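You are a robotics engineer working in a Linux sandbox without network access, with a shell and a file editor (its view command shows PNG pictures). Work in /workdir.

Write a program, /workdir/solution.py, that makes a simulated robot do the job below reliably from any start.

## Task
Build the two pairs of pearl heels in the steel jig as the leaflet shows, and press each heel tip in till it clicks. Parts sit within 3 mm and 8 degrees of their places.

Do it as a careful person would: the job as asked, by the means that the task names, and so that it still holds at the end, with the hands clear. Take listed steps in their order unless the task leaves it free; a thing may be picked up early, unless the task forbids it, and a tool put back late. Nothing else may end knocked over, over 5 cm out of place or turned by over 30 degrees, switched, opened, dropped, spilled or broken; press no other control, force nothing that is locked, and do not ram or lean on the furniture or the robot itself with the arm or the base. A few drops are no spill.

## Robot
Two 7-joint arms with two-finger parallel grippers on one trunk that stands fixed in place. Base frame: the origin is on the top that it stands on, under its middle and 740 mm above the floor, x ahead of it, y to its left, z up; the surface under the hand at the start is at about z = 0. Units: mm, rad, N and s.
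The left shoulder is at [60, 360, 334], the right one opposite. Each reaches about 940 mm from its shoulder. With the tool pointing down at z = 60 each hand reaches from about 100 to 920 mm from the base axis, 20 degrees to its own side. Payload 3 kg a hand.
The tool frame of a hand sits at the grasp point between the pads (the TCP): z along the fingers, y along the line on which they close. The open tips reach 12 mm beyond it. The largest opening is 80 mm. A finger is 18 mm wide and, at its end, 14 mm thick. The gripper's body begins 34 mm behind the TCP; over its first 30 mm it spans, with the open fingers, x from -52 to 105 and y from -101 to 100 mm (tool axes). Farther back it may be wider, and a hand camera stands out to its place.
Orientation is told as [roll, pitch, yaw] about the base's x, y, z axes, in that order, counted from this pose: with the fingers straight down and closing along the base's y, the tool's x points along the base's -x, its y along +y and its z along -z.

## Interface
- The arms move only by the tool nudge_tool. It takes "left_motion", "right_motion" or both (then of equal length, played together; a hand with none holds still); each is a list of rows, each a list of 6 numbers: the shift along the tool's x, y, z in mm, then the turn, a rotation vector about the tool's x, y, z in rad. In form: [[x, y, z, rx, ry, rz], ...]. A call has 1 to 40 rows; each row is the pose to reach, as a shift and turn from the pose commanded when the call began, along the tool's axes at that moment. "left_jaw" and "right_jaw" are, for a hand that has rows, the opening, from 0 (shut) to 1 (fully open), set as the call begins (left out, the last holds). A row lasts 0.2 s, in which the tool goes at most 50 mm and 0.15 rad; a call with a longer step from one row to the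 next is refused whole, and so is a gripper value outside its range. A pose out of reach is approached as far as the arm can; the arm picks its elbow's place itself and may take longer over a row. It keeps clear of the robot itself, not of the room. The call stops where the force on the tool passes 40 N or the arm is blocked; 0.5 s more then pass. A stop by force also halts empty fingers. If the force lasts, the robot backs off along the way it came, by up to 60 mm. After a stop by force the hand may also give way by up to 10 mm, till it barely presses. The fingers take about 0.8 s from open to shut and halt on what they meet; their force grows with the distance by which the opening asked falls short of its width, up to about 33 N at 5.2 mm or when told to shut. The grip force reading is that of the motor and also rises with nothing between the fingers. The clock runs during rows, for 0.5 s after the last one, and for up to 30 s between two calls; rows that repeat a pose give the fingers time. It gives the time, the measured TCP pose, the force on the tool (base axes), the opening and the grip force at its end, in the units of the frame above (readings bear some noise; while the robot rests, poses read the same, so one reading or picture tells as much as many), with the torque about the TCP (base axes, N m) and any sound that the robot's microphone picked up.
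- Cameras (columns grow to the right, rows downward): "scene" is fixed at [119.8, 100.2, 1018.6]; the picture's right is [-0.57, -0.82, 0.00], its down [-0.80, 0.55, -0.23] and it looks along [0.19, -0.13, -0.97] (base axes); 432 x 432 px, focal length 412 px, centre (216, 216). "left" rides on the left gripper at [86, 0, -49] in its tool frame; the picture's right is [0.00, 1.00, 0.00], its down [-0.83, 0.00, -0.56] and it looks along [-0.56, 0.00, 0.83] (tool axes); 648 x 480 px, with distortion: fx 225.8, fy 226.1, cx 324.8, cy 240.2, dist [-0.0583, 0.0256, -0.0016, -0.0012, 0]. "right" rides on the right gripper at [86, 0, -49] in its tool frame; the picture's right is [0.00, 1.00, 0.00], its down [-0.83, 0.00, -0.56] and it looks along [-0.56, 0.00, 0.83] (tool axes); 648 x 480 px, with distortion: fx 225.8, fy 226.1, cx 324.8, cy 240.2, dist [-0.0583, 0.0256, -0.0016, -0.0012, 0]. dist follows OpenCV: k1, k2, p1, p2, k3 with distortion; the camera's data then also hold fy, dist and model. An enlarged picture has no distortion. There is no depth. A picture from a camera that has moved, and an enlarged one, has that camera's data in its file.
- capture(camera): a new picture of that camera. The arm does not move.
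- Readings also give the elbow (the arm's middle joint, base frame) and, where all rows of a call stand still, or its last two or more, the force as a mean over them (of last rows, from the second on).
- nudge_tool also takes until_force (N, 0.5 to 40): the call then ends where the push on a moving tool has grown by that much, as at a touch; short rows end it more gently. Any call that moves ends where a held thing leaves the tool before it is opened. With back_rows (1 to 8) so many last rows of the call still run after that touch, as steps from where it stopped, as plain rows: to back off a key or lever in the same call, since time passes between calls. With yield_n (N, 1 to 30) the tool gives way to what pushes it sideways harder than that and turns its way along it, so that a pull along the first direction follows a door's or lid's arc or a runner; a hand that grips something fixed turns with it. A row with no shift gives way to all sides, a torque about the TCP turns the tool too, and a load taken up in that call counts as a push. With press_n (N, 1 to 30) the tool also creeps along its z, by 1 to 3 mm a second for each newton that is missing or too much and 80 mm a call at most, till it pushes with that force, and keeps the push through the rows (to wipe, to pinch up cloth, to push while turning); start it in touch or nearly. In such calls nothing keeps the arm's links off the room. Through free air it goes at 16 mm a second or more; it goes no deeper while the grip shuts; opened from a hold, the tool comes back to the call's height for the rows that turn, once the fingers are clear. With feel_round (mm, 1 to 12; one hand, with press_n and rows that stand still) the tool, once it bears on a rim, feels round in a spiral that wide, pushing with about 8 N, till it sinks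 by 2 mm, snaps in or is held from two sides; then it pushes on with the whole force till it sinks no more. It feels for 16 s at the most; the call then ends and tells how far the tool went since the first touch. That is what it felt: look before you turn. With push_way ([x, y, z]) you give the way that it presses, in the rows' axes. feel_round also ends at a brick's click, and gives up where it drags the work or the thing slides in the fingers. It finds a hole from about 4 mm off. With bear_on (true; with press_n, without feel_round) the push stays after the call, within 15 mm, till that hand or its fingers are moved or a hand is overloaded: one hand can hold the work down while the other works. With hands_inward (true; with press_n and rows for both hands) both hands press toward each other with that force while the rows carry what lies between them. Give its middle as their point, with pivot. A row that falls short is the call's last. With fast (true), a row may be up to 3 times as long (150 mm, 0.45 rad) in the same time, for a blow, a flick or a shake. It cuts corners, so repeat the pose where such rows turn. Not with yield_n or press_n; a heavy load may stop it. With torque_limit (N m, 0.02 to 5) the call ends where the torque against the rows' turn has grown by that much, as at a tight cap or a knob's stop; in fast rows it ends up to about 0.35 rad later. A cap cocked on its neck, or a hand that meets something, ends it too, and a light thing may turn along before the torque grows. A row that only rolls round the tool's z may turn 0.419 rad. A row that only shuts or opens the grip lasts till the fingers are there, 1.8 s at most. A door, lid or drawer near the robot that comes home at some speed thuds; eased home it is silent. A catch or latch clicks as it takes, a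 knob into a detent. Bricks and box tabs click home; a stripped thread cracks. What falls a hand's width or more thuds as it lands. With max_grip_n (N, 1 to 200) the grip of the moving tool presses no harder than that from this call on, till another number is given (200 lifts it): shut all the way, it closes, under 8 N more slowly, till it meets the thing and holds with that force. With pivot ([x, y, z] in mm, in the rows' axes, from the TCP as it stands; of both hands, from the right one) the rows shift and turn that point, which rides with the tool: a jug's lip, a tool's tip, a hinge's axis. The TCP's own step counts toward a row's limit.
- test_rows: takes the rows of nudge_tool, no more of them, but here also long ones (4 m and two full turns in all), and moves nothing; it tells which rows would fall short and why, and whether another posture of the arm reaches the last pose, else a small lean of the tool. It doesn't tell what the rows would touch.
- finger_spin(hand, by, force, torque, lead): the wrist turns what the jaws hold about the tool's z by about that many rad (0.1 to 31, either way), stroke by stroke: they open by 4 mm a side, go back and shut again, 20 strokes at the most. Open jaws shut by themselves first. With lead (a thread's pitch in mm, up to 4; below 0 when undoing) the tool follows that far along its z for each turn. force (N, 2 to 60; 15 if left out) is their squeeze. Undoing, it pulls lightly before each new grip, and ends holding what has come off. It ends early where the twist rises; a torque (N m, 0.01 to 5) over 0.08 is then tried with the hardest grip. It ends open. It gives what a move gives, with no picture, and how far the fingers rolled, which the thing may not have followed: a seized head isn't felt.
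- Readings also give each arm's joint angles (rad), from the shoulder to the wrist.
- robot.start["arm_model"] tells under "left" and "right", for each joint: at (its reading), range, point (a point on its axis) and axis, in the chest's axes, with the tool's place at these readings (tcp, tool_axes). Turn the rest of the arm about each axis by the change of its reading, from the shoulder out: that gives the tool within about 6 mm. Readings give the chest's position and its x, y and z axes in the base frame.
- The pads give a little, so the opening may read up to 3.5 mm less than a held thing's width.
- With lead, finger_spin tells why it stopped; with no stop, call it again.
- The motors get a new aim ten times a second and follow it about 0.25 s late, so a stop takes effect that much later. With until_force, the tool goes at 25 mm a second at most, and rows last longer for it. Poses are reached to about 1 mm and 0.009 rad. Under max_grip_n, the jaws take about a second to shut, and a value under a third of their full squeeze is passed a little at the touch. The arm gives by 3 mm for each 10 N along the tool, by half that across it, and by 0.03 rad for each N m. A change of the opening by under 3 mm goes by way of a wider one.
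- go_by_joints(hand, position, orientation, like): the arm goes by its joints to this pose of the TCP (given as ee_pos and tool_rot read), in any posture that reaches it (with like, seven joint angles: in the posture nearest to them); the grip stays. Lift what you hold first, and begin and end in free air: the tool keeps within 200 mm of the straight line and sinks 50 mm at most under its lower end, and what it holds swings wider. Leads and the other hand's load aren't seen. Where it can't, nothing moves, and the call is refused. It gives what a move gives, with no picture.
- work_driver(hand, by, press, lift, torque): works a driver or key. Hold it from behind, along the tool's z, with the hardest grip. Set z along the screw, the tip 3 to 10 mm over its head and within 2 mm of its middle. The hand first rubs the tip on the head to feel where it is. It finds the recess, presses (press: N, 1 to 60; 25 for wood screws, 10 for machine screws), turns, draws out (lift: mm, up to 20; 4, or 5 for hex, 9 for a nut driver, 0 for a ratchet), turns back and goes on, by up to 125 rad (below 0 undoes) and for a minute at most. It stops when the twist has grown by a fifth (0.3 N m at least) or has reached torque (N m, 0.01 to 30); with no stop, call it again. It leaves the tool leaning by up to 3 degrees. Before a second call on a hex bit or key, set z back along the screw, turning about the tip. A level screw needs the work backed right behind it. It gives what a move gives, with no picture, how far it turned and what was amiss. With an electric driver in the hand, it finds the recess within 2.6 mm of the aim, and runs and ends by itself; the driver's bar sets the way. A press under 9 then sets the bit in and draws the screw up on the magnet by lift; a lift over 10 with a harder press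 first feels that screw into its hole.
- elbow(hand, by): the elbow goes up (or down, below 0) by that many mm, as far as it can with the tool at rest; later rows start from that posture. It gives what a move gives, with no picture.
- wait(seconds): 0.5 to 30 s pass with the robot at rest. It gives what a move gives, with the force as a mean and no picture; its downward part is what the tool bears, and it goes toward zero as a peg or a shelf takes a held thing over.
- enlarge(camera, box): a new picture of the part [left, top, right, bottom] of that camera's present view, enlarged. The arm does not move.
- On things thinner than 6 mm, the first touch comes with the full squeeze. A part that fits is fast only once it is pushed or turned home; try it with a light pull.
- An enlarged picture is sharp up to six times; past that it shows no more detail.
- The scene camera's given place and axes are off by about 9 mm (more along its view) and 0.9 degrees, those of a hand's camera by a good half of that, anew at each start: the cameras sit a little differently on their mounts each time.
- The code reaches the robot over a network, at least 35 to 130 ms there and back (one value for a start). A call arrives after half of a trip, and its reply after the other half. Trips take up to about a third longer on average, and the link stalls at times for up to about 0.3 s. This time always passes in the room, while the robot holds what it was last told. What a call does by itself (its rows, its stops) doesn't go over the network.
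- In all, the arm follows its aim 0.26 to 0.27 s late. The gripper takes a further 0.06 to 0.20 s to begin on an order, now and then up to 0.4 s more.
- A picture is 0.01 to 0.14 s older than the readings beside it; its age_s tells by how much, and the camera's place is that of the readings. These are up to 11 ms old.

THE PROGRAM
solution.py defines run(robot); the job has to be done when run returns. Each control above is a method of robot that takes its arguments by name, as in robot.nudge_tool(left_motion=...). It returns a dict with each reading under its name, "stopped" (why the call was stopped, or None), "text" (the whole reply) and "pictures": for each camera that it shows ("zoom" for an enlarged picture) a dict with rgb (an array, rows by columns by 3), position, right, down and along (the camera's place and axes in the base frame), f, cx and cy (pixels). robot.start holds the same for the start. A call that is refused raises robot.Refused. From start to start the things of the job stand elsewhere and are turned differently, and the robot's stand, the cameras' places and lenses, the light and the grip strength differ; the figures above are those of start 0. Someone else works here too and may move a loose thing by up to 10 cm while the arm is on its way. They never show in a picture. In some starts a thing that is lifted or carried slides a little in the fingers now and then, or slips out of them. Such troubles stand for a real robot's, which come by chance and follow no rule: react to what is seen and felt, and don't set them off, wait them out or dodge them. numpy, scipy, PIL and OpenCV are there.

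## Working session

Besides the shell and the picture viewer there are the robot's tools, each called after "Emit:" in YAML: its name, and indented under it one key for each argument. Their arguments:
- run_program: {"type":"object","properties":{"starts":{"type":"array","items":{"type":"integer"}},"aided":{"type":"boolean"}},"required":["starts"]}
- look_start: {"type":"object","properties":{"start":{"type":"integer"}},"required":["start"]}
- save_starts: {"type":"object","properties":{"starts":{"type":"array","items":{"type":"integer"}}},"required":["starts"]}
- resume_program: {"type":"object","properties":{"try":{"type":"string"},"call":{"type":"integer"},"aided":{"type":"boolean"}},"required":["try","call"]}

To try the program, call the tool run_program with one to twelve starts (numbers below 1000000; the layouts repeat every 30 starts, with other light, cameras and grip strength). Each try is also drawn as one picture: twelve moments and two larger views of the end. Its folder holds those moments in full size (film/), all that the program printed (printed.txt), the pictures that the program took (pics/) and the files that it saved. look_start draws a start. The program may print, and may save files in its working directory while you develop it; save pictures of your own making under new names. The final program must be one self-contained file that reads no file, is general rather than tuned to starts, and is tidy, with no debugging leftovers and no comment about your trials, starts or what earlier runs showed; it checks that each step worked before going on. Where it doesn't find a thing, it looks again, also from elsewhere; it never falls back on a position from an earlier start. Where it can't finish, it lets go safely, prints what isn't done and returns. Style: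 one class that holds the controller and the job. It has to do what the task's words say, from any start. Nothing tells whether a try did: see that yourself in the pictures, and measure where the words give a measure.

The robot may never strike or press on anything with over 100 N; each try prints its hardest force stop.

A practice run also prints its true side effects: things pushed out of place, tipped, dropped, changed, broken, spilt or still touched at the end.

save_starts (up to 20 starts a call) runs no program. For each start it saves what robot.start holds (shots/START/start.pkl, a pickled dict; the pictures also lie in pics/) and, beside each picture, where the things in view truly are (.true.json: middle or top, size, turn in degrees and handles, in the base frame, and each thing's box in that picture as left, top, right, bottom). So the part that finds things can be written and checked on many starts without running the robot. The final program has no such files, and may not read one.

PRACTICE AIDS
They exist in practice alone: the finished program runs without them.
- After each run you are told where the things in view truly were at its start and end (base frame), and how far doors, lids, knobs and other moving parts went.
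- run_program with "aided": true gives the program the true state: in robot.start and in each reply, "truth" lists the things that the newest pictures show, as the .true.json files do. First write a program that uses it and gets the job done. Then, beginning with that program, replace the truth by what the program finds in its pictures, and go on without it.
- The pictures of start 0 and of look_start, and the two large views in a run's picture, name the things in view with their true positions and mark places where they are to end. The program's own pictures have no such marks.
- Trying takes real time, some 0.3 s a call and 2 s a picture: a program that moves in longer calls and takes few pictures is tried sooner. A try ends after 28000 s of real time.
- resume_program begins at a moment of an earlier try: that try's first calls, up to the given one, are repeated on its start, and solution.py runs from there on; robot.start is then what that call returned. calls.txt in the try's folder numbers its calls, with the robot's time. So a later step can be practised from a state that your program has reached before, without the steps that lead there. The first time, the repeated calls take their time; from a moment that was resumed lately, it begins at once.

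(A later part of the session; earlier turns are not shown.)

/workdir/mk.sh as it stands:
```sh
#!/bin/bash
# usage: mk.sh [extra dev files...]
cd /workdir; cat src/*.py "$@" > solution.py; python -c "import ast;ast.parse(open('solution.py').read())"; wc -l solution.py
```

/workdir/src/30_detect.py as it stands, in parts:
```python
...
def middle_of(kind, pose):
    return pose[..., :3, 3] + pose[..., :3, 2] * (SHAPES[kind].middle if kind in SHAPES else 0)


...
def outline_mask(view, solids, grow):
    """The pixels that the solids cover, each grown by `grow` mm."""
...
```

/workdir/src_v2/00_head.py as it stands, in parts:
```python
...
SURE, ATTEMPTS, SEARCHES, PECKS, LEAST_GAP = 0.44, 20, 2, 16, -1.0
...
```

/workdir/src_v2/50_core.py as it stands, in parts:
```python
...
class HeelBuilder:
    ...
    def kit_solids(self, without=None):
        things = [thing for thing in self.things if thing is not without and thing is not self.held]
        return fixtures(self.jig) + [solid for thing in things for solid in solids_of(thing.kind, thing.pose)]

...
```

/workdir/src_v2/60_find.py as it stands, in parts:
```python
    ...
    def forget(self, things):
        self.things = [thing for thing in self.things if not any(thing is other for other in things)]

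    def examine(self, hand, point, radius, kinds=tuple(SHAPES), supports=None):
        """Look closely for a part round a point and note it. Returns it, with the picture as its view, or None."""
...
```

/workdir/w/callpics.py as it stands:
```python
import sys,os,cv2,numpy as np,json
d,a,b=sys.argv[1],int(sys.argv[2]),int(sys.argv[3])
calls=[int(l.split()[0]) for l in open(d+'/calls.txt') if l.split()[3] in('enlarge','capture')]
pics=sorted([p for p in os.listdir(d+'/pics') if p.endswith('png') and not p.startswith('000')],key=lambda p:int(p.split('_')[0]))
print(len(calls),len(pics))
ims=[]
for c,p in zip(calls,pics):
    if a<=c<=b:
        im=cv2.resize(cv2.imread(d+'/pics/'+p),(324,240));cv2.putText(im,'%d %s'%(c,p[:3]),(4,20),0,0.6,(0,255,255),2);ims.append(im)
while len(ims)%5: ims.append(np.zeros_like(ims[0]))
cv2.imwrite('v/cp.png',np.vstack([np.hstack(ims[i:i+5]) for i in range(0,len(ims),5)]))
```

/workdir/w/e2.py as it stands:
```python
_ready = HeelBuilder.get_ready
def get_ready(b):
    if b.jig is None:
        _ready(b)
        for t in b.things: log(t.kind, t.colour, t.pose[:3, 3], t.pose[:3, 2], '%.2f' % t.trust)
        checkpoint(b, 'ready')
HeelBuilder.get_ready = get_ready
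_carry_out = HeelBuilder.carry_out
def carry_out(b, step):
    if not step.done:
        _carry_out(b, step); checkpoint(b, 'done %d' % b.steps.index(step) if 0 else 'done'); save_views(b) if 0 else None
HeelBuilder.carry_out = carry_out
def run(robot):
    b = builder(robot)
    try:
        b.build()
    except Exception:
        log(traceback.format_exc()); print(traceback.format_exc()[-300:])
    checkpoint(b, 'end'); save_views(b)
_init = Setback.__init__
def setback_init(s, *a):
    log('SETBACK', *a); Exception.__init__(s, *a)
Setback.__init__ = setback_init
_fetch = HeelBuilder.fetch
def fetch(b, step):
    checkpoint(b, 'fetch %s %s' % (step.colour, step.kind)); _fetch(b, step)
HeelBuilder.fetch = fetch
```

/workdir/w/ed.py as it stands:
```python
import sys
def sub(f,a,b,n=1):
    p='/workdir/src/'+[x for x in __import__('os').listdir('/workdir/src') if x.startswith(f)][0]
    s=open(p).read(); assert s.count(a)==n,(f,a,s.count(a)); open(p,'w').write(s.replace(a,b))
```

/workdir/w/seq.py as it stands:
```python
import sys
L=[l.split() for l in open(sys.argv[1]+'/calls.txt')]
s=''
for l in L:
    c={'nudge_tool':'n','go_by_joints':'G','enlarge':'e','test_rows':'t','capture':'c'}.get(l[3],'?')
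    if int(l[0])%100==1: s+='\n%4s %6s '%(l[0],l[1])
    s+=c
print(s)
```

View /workdir/v/a.png

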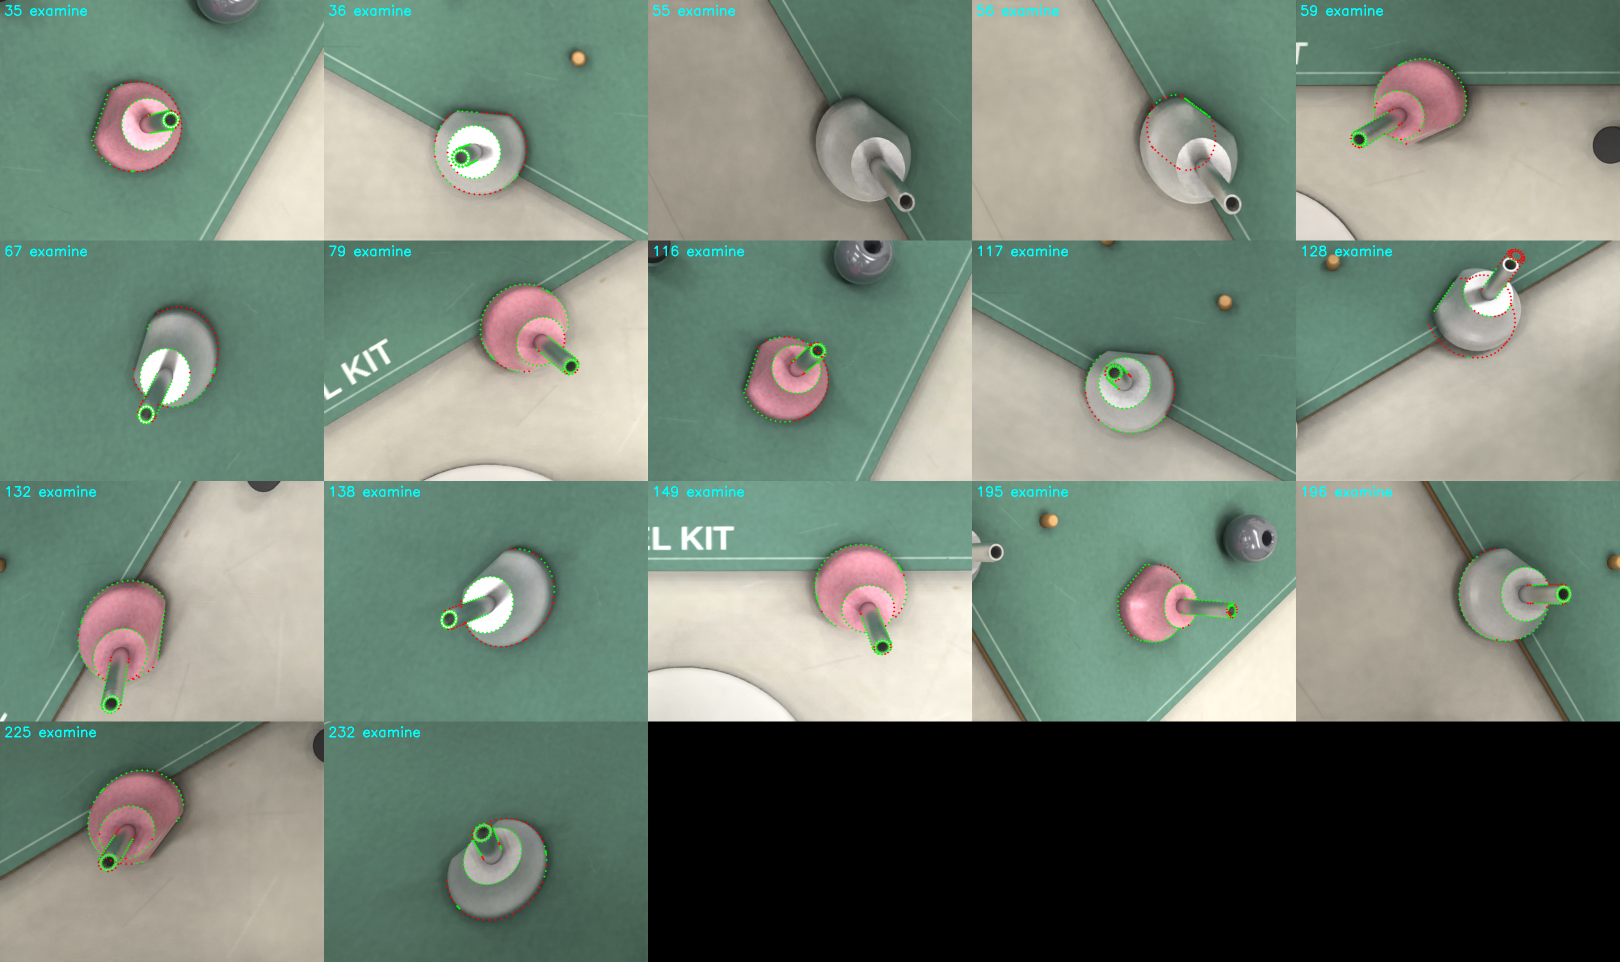

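```bash
cd /workdir; python w/callpics.py runs/033_start26 304 392; python -c "
import cv2;im=cv2.imread('v/cp.png');print(im.shape);H=im.shape[0]//240;t=[im[r*240:(r+1)*240,c*324:(c+1)*324] for r in range(H) for c in range(5)]
import numpy as np
while len(t)%8:t.append(t[0]*0)
cv2.imwrite('v/cp.png',cv2.resize(np.vstack([np.hstack(t[i:i+8]) for i in range(0,len(t),8)]),None,fx=.7,fy=.7,interpolation=cv2.INTER_AREA))"
```

```text
440 440
(3120, 1620, 3)
```

View /workdir/v/cp.png

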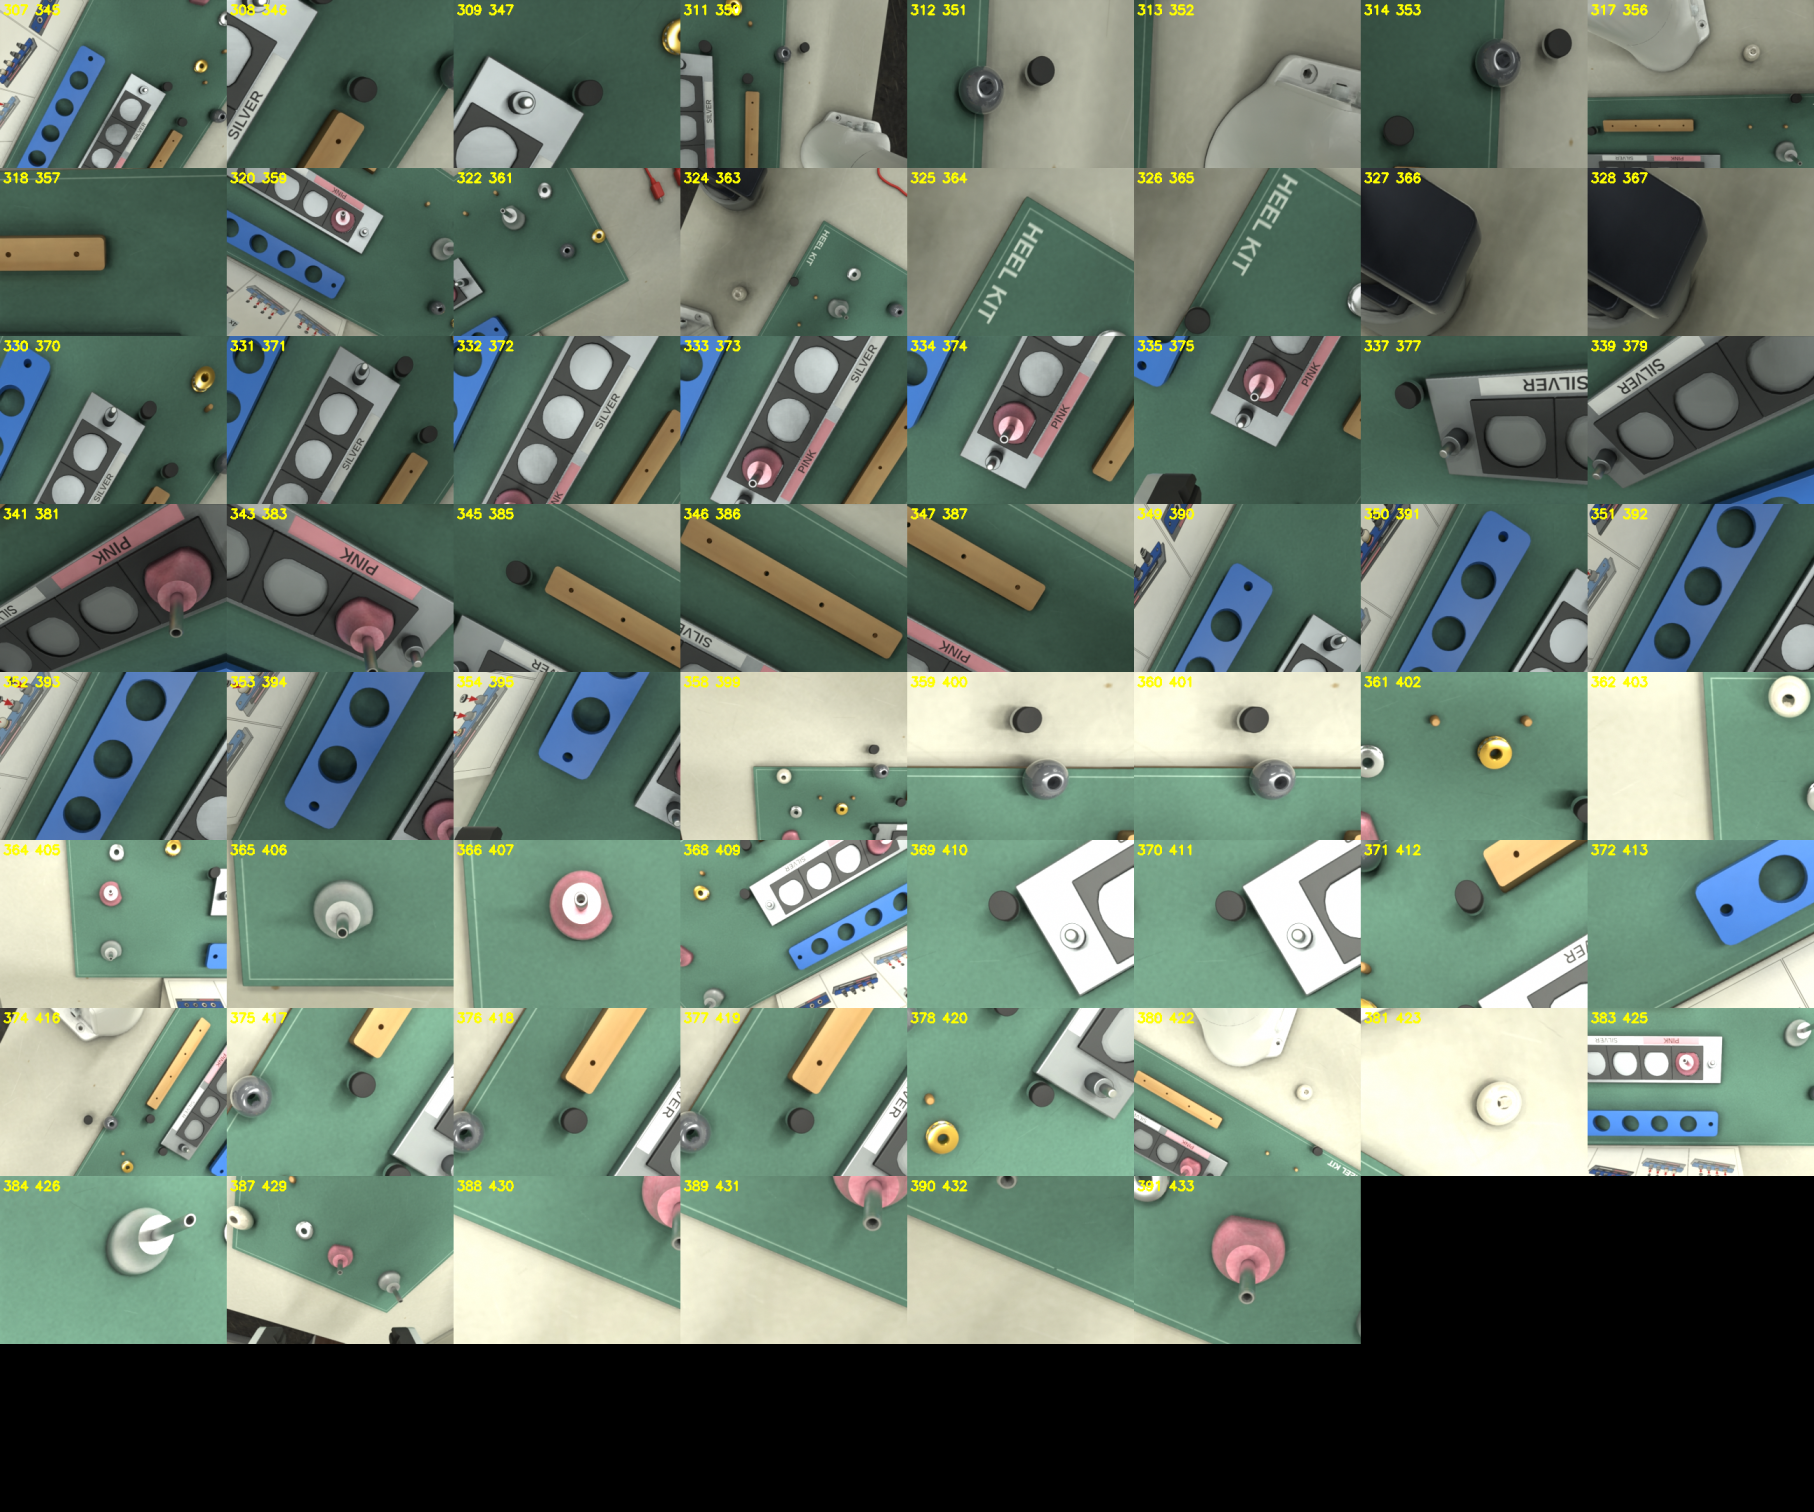

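```bash
cd /workdir; cat > w/p.py <<'E'
from ed import sub
sub('60', '''    def look_closer(self, things):''', '''    def look_again(self, hand, known):
        """Measure a part anew from where the hand is. Returns it; where it doesn't show clearly, it is forgotten."""
        thing = self.examine(hand, middle_of(known.kind, known.pose), 12, (known.kind,), known.supports)
        clear = thing is not None and thing.trust >= SURE
        self.forget([known] if clear else [known, thing])
        return thing if clear else None

    def look_closer(self, things):''')
sub('60', '''                if not outline_mask(view, self.kit_solids(thing) + standing, 10)[row, column]:
                    self.forget([thing])
''', '''                if not outline_mask(view, self.kit_solids(thing) + standing, 10)[row, column]:
                    self.look_again(hand, thing)
''')
sub('70', '''        """Measure a part anew from where the hand is."""
        thing = self.examine(hand, middle_of(known.kind, known.pose), 12, (known.kind,), known.supports)
        if thing is None or thing.trust < SURE:
            self.forget([known, thing])
            raise''', '''        thing = self.look_again(hand, known)
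        if thing is None:
            raise''')
E
cd w && python p.py; cd ..; diff -r src src_v2; ./mk.sh w/spy.py w/e2.py
```

```text
diff -r src/45_grips.py src_v2/45_grips.py
84c84
<     return target @ spins(1 if kind in ('block', 'keeper') else 24) @ inverse(grip)
---
>     return target @ spins({'block': 1, 'keeper': 2}.get(kind, 24)) @ inverse(grip)
diff -r src/60_find.py src_v2/60_find.py
37,43d36
<     def look_again(self, hand, known):
<         """Measure a part anew from where the hand is. Returns it; where it doesn't show clearly, it is forgotten."""
<         thing = self.examine(hand, middle_of(known.kind, known.pose), 12, (known.kind,), known.supports)
<         clear = thing is not None and thing.trust >= SURE
<         self.forget([known] if clear else [known, thing])
<         return thing if clear else None
< 
65c58
<                     self.look_again(hand, thing)
---
>                     self.forget([thing])
diff -r src/70_pick.py src_v2/70_pick.py
105,106c105,108
<         thing = self.look_again(hand, known)
<         if thing is None:
---
>         """Measure a part anew from where the hand is."""
>         thing = self.examine(hand, middle_of(known.kind, known.pose), 12, (known.kind,), known.supports)
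>         if thing is None or thing.trust < SURE:
>             self.forget([known, thing])
226d227
<             self.forget(things)
diff -r src/80_place.py src_v2/80_place.py
77c77
<                 return target @ inverse(thing.grip)
---
>                 return max(placings(step.kind, target, thing.grip), key=lambda tool: tool[:3, 1] @ plan.tool[:3, 1])
2332 solution.py
```

Emit:
run_program:
  starts: [53,56,58,59,50]

```text
start 53: the program ran to its end; ended at 897 s after 775 calls; force stops 0; side effects: none; picture: runs/036_start53/film.png
truly, at the start (base frame, mm): keeper plate middle [466.0, 4.0, 25.0], turned -90.0 degrees; pink heel block middle [166.0, 273.0, 36.0], turned -67.0 degrees; gold crystal ring middle [479.0, -269.0, 13.0], turned -45.0 degrees; white pearl middle [127.0, -13.0, 13.0], turned -88.0 degrees; pink heel block middle [281.0, -354.0, 39.0], turned -170.0 degrees; gold crystal ring middle [341.0, 416.0, 13.0], turned 65.0 degrees; white pearl middle [183.0, -128.0, 22.0], turned 140.0 degrees; silver heel block middle [182.0, -257.0, 39.0], turned 114.0 degrees; silver crystal ring middle [198.0, -22.0, 13.0], turned 51.0 degrees; grey pearl middle [358.0, -357.0, 22.0], turned -140.0 degrees; silver heel block middle [396.0, 265.0, 39.0], turned 104.0 degrees; silver crystal ring middle [445.0, -192.0, 13.0], turned 129.0 degrees; grey pearl middle [258.0, 392.0, 22.0], turned -32.0 degrees; heel tip middle [168.0, 65.0, 12.0], turned 59.0 degrees; heel tip middle [151.0, 172.0, 12.0], turned -60.0 degrees; heel tip middle [305.0, -259.0, 21.0], turned -67.0 degrees
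truly, at the end (base frame, mm): keeper plate middle [351.0, 4.0, 38.0], turned -90.0 degrees; pink heel block middle [353.0, 33.0, 49.0], turned -91.0 degrees; gold crystal ring middle [351.0, 91.0, 49.0], turned 0.0 degrees; white pearl middle [351.0, 33.0, 66.0], turned -41.0 degrees; pink heel block middle [353.0, 91.0, 49.0], turned -91.0 degrees; gold crystal ring middle [351.0, 33.0, 49.0], turned -150.0 degrees; white pearl middle [351.0, 91.0, 66.0], turned 126.0 degrees; silver heel block middle [353.0, -83.0, 49.0], turned -90.0 degrees; silver crystal ring middle [352.0, -83.0, 75.0], turned 64.0 degrees; grey pearl middle [352.0, -83.0, 58.0], turned -95.0 degrees; silver heel block middle [353.0, -25.0, 49.0], turned -90.0 degrees; silver crystal ring middle [351.0, -26.0, 75.0], turned 121.0 degrees; grey pearl middle [351.0, -26.0, 58.0], turned 31.0 degrees; heel tip middle [351.0, 33.0, 80.0], turned 58.0 degrees; heel tip middle [351.0, -83.0, 80.0], turned 29.0 degrees; heel tip middle [351.0, 91.0, 80.0], turned -27.0 degrees
Setback: the pink block has moved.
Setback: the left hand does not get there that way.
Both pairs of heels are built, and all four tips are pressed home.

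start 56: the program ran to its end; ended at 964 s after 831 calls; force stops 0; side effects: none; picture: runs/036_start56/film.png
truly, at the start (base frame, mm): keeper plate middle [466.0, -396.0, 25.0], turned -90.0 degrees; pink heel block middle [481.0, -123.0, 39.0], turned -43.0 degrees; gold crystal ring middle [272.0, -628.0, 13.0], turned -68.0 degrees; white pearl middle [103.0, -187.0, 13.0], turned 116.0 degrees; pink heel block middle [349.0, -739.0, 39.0], turned -161.0 degrees; gold crystal ring middle [410.0, 11.0, 13.0], turned 171.0 degrees; white pearl middle [198.0, -752.0, 22.0], turned 117.0 degrees; silver heel block middle [456.0, -738.0, 39.0], turned 119.0 degrees; silver crystal ring middle [289.0, -36.0, 13.0], turned -120.0 degrees; grey pearl middle [187.0, -561.0, 22.0], turned 98.0 degrees; silver heel block middle [300.0, -114.0, 39.0], turned -158.0 degrees; silver crystal ring middle [280.0, -727.0, 13.0], turned -76.0 degrees; grey pearl middle [403.0, -56.0, 22.0], turned 159.0 degrees; heel tip middle [189.0, -107.0, 21.0], turned 60.0 degrees; heel tip middle [314.0, -557.0, 21.0], turned -170.0 degrees; heel tip middle [250.0, -513.0, 21.0], turned -4.0 degrees
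truly, at the end (base frame, mm): keeper plate middle [351.0, -396.0, 38.0], turned -90.0 degrees; pink heel block middle [354.0, -309.0, 49.0], turned -88.0 degrees; gold crystal ring middle [351.0, -367.0, 49.0], turned -19.0 degrees; white pearl middle [351.0, -367.0, 66.0], turned 132.0 degrees; pink heel block middle [353.0, -367.0, 49.0], turned -90.0 degrees; gold crystal ring middle [351.0, -309.0, 49.0], turned 142.0 degrees; white pearl middle [351.0, -309.0, 66.0], turned -152.0 degrees; silver heel block middle [354.0, -425.0, 49.0], turned -90.0 degrees; silver crystal ring middle [351.0, -425.0, 75.0], turned 42.0 degrees; grey pearl middle [352.0, -483.0, 58.0], turned 98.0 degrees; silver heel block middle [353.0, -483.0, 49.0], turned -90.0 degrees; silver crystal ring middle [351.0, -483.0, 75.0], turned -31.0 degrees; grey pearl middle [351.0, -425.0, 58.0], turned 114.0 degrees; heel tip middle [351.0, -309.0, 80.0], turned 75.0 degrees; heel tip middle [351.0, -367.0, 80.0], turned -81.0 degrees; heel tip middle [351.0, -483.0, 80.0], turned 41.0 degrees
Setback: the right hand does not get there that way.
Setback: the block cannot be put in as it is held.
Setback: the right hand does not get there that way.
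Setback: the block cannot be put in as it is held.
Both pairs of heels are built, and all four tips are pressed home.

start 58: the program ran to its end; ended at 986 s after 885 calls; force stops 0; side effects: none; picture: runs/036_start58/film.png
truly, at the start (base frame, mm): keeper plate middle [466.0, 4.0, 25.0], turned -90.0 degrees; pink heel block middle [196.0, 377.0, 39.0], turned 82.0 degrees; gold crystal ring middle [154.0, 98.0, 4.0], turned -83.0 degrees; white pearl middle [494.0, 259.0, 22.0], turned 0.0 degrees; pink heel block middle [205.0, -215.0, 39.0], turned -151.0 degrees; gold crystal ring middle [392.0, 306.0, 13.0], turned 167.0 degrees; white pearl middle [318.0, -270.0, 22.0], turned -34.0 degrees; silver heel block middle [194.0, -299.0, 39.0], turned -106.0 degrees; silver crystal ring middle [188.0, -68.0, 13.0], turned -54.0 degrees; grey pearl middle [279.0, -322.0, 22.0], turned 2.0 degrees; silver heel block middle [343.0, 375.0, 39.0], turned 15.0 degrees; silver crystal ring middle [236.0, -317.0, 13.0], turned -10.0 degrees; grey pearl middle [308.0, 282.0, 22.0], turned -45.0 degrees; heel tip middle [160.0, 150.0, 12.0], turned -101.0 degrees; heel tip middle [196.0, 308.0, 21.0], turned 178.0 degrees; heel tip middle [249.0, 207.0, 21.0], turned 83.0 degrees
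truly, at the end (base frame, mm): keeper plate middle [351.0, 4.0, 38.0], turned -90.0 degrees; pink heel block middle [354.0, 33.0, 49.0], turned -92.0 degrees; gold crystal ring middle [351.0, 33.0, 49.0], turned -68.0 degrees; white pearl middle [351.0, 33.0, 66.0], turned -31.0 degrees; pink heel block middle [354.0, 91.0, 49.0], turned -89.0 degrees; gold crystal ring middle [352.0, 91.0, 49.0], turned 125.0 degrees; white pearl middle [352.0, 91.0, 66.0], turned -8.0 degrees; silver heel block middle [353.0, -83.0, 49.0], turned -92.0 degrees; silver crystal ring middle [351.0, -25.0, 75.0], turned -21.0 degrees; grey pearl middle [351.0, -83.0, 58.0], turned -75.0 degrees; silver heel block middle [353.0, -25.0, 49.0], turned -90.0 degrees; silver crystal ring middle [351.0, -83.0, 75.0], turned 58.0 degrees; grey pearl middle [351.0, -25.0, 58.0], turned -77.0 degrees; heel tip middle [351.0, -25.0, 80.0], turned -152.0 degrees; heel tip middle [351.0, -83.0, 80.0], turned -139.0 degrees; heel tip middle [351.0, 33.0, 80.0], turned 65.0 degrees
Setback: the block has slipped.
Setback: the gold ring has moved.
Setback: the left hand does not get there that way.
Setback: the ring has slipped.
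Both pairs of heels are built, and all four tips are pressed home.

start 59: the program ran to its end; ended at 1181 s after 1064 calls; force stops 0; side effects: none; picture: runs/036_start59/film.png
truly, at the start (base frame, mm): keeper plate middle [466.0, -46.0, 25.0], turned -90.0 degrees; gold crystal ring middle [193.0, -166.0, 13.0], turned 61.0 degrees; white pearl middle [164.0, 83.0, 13.0], turned -84.0 degrees; pink heel block middle [189.0, -317.0, 39.0], turned -100.0 degrees; gold crystal ring middle [456.0, 197.0, 13.0], turned -8.0 degrees; white pearl middle [468.0, -227.0, 22.0], turned 13.0 degrees; silver heel block middle [313.0, -384.0, 39.0], turned 171.0 degrees; silver crystal ring middle [512.0, 198.0, 13.0], turned -107.0 degrees; grey pearl middle [507.0, -288.0, 22.0], turned -10.0 degrees; silver heel block middle [254.0, 300.0, 39.0], turned -9.0 degrees; silver crystal ring middle [427.0, -403.0, 13.0], turned 8.0 degrees; grey pearl middle [396.0, 283.0, 22.0], turned 144.0 degrees; heel tip middle [202.0, 99.0, 21.0], turned 12.0 degrees; heel tip middle [235.0, -158.0, 18.0], turned -179.0 degrees; heel tip middle [191.0, 264.0, 21.0], turned -11.0 degrees; heel tip middle [184.0, 14.0, 21.0], turned -115.0 degrees
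truly, at the end (base frame, mm): keeper plate middle [351.0, -46.0, 38.0], turned -90.0 degrees; pink heel block middle [353.0, 41.0, 49.0], turned -92.0 degrees; gold crystal ring middle [351.0, -17.0, 49.0], turned 90.0 degrees; white pearl middle [351.0, -16.0, 66.0], turned -130.0 degrees; pink heel block middle [354.0, -17.0, 49.0], turned -90.0 degrees; gold crystal ring middle [351.0, 41.0, 49.0], turned -9.0 degrees; white pearl middle [351.0, 41.0, 66.0], turned 9.0 degrees; silver heel block middle [353.0, -75.0, 49.0], turned -90.0 degrees; silver crystal ring middle [351.0, -75.0, 75.0], turned -152.0 degrees; grey pearl middle [351.0, -133.0, 58.0], turned -87.0 degrees; silver heel block middle [353.0, -133.0, 49.0], turned -90.0 degrees; silver crystal ring middle [351.0, -132.0, 75.0], turned 68.0 degrees; grey pearl middle [351.0, -75.0, 58.0], turned 99.0 degrees; heel tip middle [351.0, 42.0, 80.0], turned -6.0 degrees; heel tip middle [351.0, -133.0, 80.0], turned -49.0 degrees; heel tip middle [351.0, -75.0, 80.0], turned 98.0 degrees
Setback: the ring has slipped.
Setback: the tip does not sit in the fingers as it should.
Both pairs of heels are built, and all four tips are pressed home.

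start 50: the program ran to its end; ended at 918 s after 817 calls; force stops 0; side effects: none; picture: runs/036_start50/film.png
truly, at the start (base frame, mm): keeper plate middle [466.0, 4.0, 25.0], turned -90.0 degrees; pink heel block middle [235.0, 155.0, 39.0], turned -126.0 degrees; gold crystal ring middle [372.0, -384.0, 13.0], turned 138.0 degrees; white pearl middle [157.0, -29.0, 13.0], turned 117.0 degrees; pink heel block middle [285.0, -265.0, 39.0], turned -12.0 degrees; gold crystal ring middle [86.0, 238.0, 4.0], turned -176.0 degrees; white pearl middle [239.0, -340.0, 22.0], turned 117.0 degrees; silver heel block middle [217.0, -129.0, 39.0], turned -140.0 degrees; silver crystal ring middle [130.0, 70.0, 4.0], turned -91.0 degrees; grey pearl middle [318.0, -350.0, 22.0], turned 50.0 degrees; silver heel block middle [399.0, 221.0, 39.0], turned -2.0 degrees; silver crystal ring middle [126.0, -108.0, 4.0], turned 179.0 degrees; grey pearl middle [314.0, 326.0, 22.0], turned 155.0 degrees; heel tip middle [145.0, -167.0, 12.0], turned 171.0 degrees; heel tip middle [171.0, 191.0, 12.0], turned -21.0 degrees; heel tip middle [164.0, -203.0, 12.0], turned 172.0 degrees
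truly, at the end (base frame, mm): keeper plate middle [351.0, 4.0, 38.0], turned -90.0 degrees; pink heel block middle [353.0, 33.0, 49.0], turned -91.0 degrees; gold crystal ring middle [352.0, 91.0, 49.0], turned -11.0 degrees; white pearl middle [352.0, 91.0, 66.0], turned 87.0 degrees; pink heel block middle [354.0, 91.0, 49.0], turned -92.0 degrees; gold crystal ring middle [351.0, 33.0, 49.0], turned 106.0 degrees; white pearl middle [352.0, 33.0, 66.0], turned 69.0 degrees; silver heel block middle [354.0, -83.0, 49.0], turned -89.0 degrees; silver crystal ring middle [351.0, -83.0, 75.0], turned -59.0 degrees; grey pearl middle [351.0, -83.0, 58.0], turned 66.0 degrees; silver heel block middle [354.0, -25.0, 49.0], turned -90.0 degrees; silver crystal ring middle [351.0, -25.0, 75.0], turned 155.0 degrees; grey pearl middle [351.0, -25.0, 58.0], turned 155.0 degrees; heel tip middle [351.0, -25.0, 80.0], turned -140.0 degrees; heel tip middle [351.0, 91.0, 80.0], turned -43.0 degrees; heel tip middle [351.0, -83.0, 80.0], turned 127.0 degrees
Setback: the left hand does not get there that way.
Setback: the left hand does not get there that way.
Both pairs of heels are built, and all four tips are pressed home.
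```

```bash
cd /workdir; for s in 53 56 58 59 50; do echo == $s; grep -nE "leant|blocked|SETBACK|would fall" runs/036_start$s/log.txt | cut -c1-250; grep -c REFUSED runs/036_start$s/log.txt; grep -m1 ready runs/036_start$s/log.txt; done; python w/seq.py runs/036_start59
```

```text
== 53
52:SETBACK the pink block has moved
222:324 left hand would fall short: row 1 (row 1: the arm would meet the robot's body; short by 52.0 mm and 0.0 rad; another posture of the arm reaches the last pose)
223:SETBACK the left hand does not get there that way
1
== CHECKPOINT 65 ready cpu 16
== 56
80:121 right hand would fall short: row 1 (row 1: joint 4 at its end (1 is at the shoulder); short by 4.0 mm and 0.0 rad; another posture of the arm reaches the last pose)
81:SETBACK the right hand does not get there that way
82:SETBACK the block cannot be put in as it is held
105:159 right hand would fall short: row 1 (row 1: joint 4 at its end (1 is at the shoulder); short by 4.0 mm and 0.0 rad; another posture of the arm reaches the last pose)
106:SETBACK the right hand does not get there that way
107:SETBACK the block cannot be put in as it is held
0
== CHECKPOINT 65 ready cpu 18
== 58
145:SETBACK the block has slipped
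212:SETBACK the gold ring has moved
244:SETBACK the left hand does not get there that way
408:SETBACK the ring has slipped
1
== CHECKPOINT 71 ready cpu 18
== 59
414:SETBACK the ring has slipped
556:SETBACK the tip does not sit in the fingers as it should
0
== CHECKPOINT 279 ready cpu 94
== 50
380:SETBACK the left hand does not get there that way
384:SETBACK the left hand does not get there that way
0
== CHECKPOINT 66 ready cpu 16

   1    2.2 nnGGeGeGeGeGeGeGGGeGeGeGeGeGeGeGeeeGeeeeeGeGeeeeeGeeeeeeeGeeeGeeeeeGeeeGeeeeeeGeGeGeGeGeGeGeGeGeGeGe
 101  119.3 eeGeeeeeeGGGeeeGeeGeGeeeGeeeeeGeGeeeeGeeeeGeeeeeeGeGeGeeeGeeeeeeGGeeeeeeeeeGeeeGeeeGeeGeeeeeeGeeeeeG
 201  218.3 eeeeeeeGGeeeeeeGeeeeeeGeGeGeeeGeeeeeeGGGeeeGeeGeeeeGeeeGeGeeeeeeeeeeeeeGeeeeeeeGteetntnennnnnnGtetnt
 301  323.9 neennnnnnnennGteetntnennnnnnGtetntneennnnnnnennGteetntnennnnnnGtetntneennnnnnnennGGGGteetntnennnnnnG
 401  436.7 tetntneennnnnnnnnennGeeeeeGnennnnnnnnneGtnennnnnntntetntnennnnnnnnennGteeeeetntnennnnnnGtetntneennnn
 501  545.4 nnnnennGGGGteetntnennnnnntntetntneennnnnnnnennGteetntnennnnnnGtetntneennnnnnnnennGteeetntnennnnnnGte
 601  656.0 tntneennnnnnnnennGeGteeeetntnennnnnnGtetntneennnnnnnnennGteeetntnennnnnnGtetntneennnnnnnnennGteeeeet
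 701  757.4 ntnennnnnnGtetntneennnnnnnnennGGGteeeeetntnennnnnnnnGeeeGteeeetntnennnnnnGtetntneennnnnnnnennGteetnt
 801  864.0 nennnnnntntetntneennnnnnnnennGnnnnnnnntnteetntnennnnnntntetntneennnnnnnnennGnnnnnnnnGteeeeeeeeetntne
 901  972.5 nnnnnnGGtetntneennnnnnnnennGnnnnnnnnGGGteeGGtnennnnnnGtenGGnnnnnGeeGeGeGeeeeGeeeGeeeeeGeGeGeeeGeeeee
1001 1100.9 eGeeeGGeeGeGeGteeeGtnennnnnnGGGGtetntneennnnnnnnennGGeGnnnnnnnnG
```

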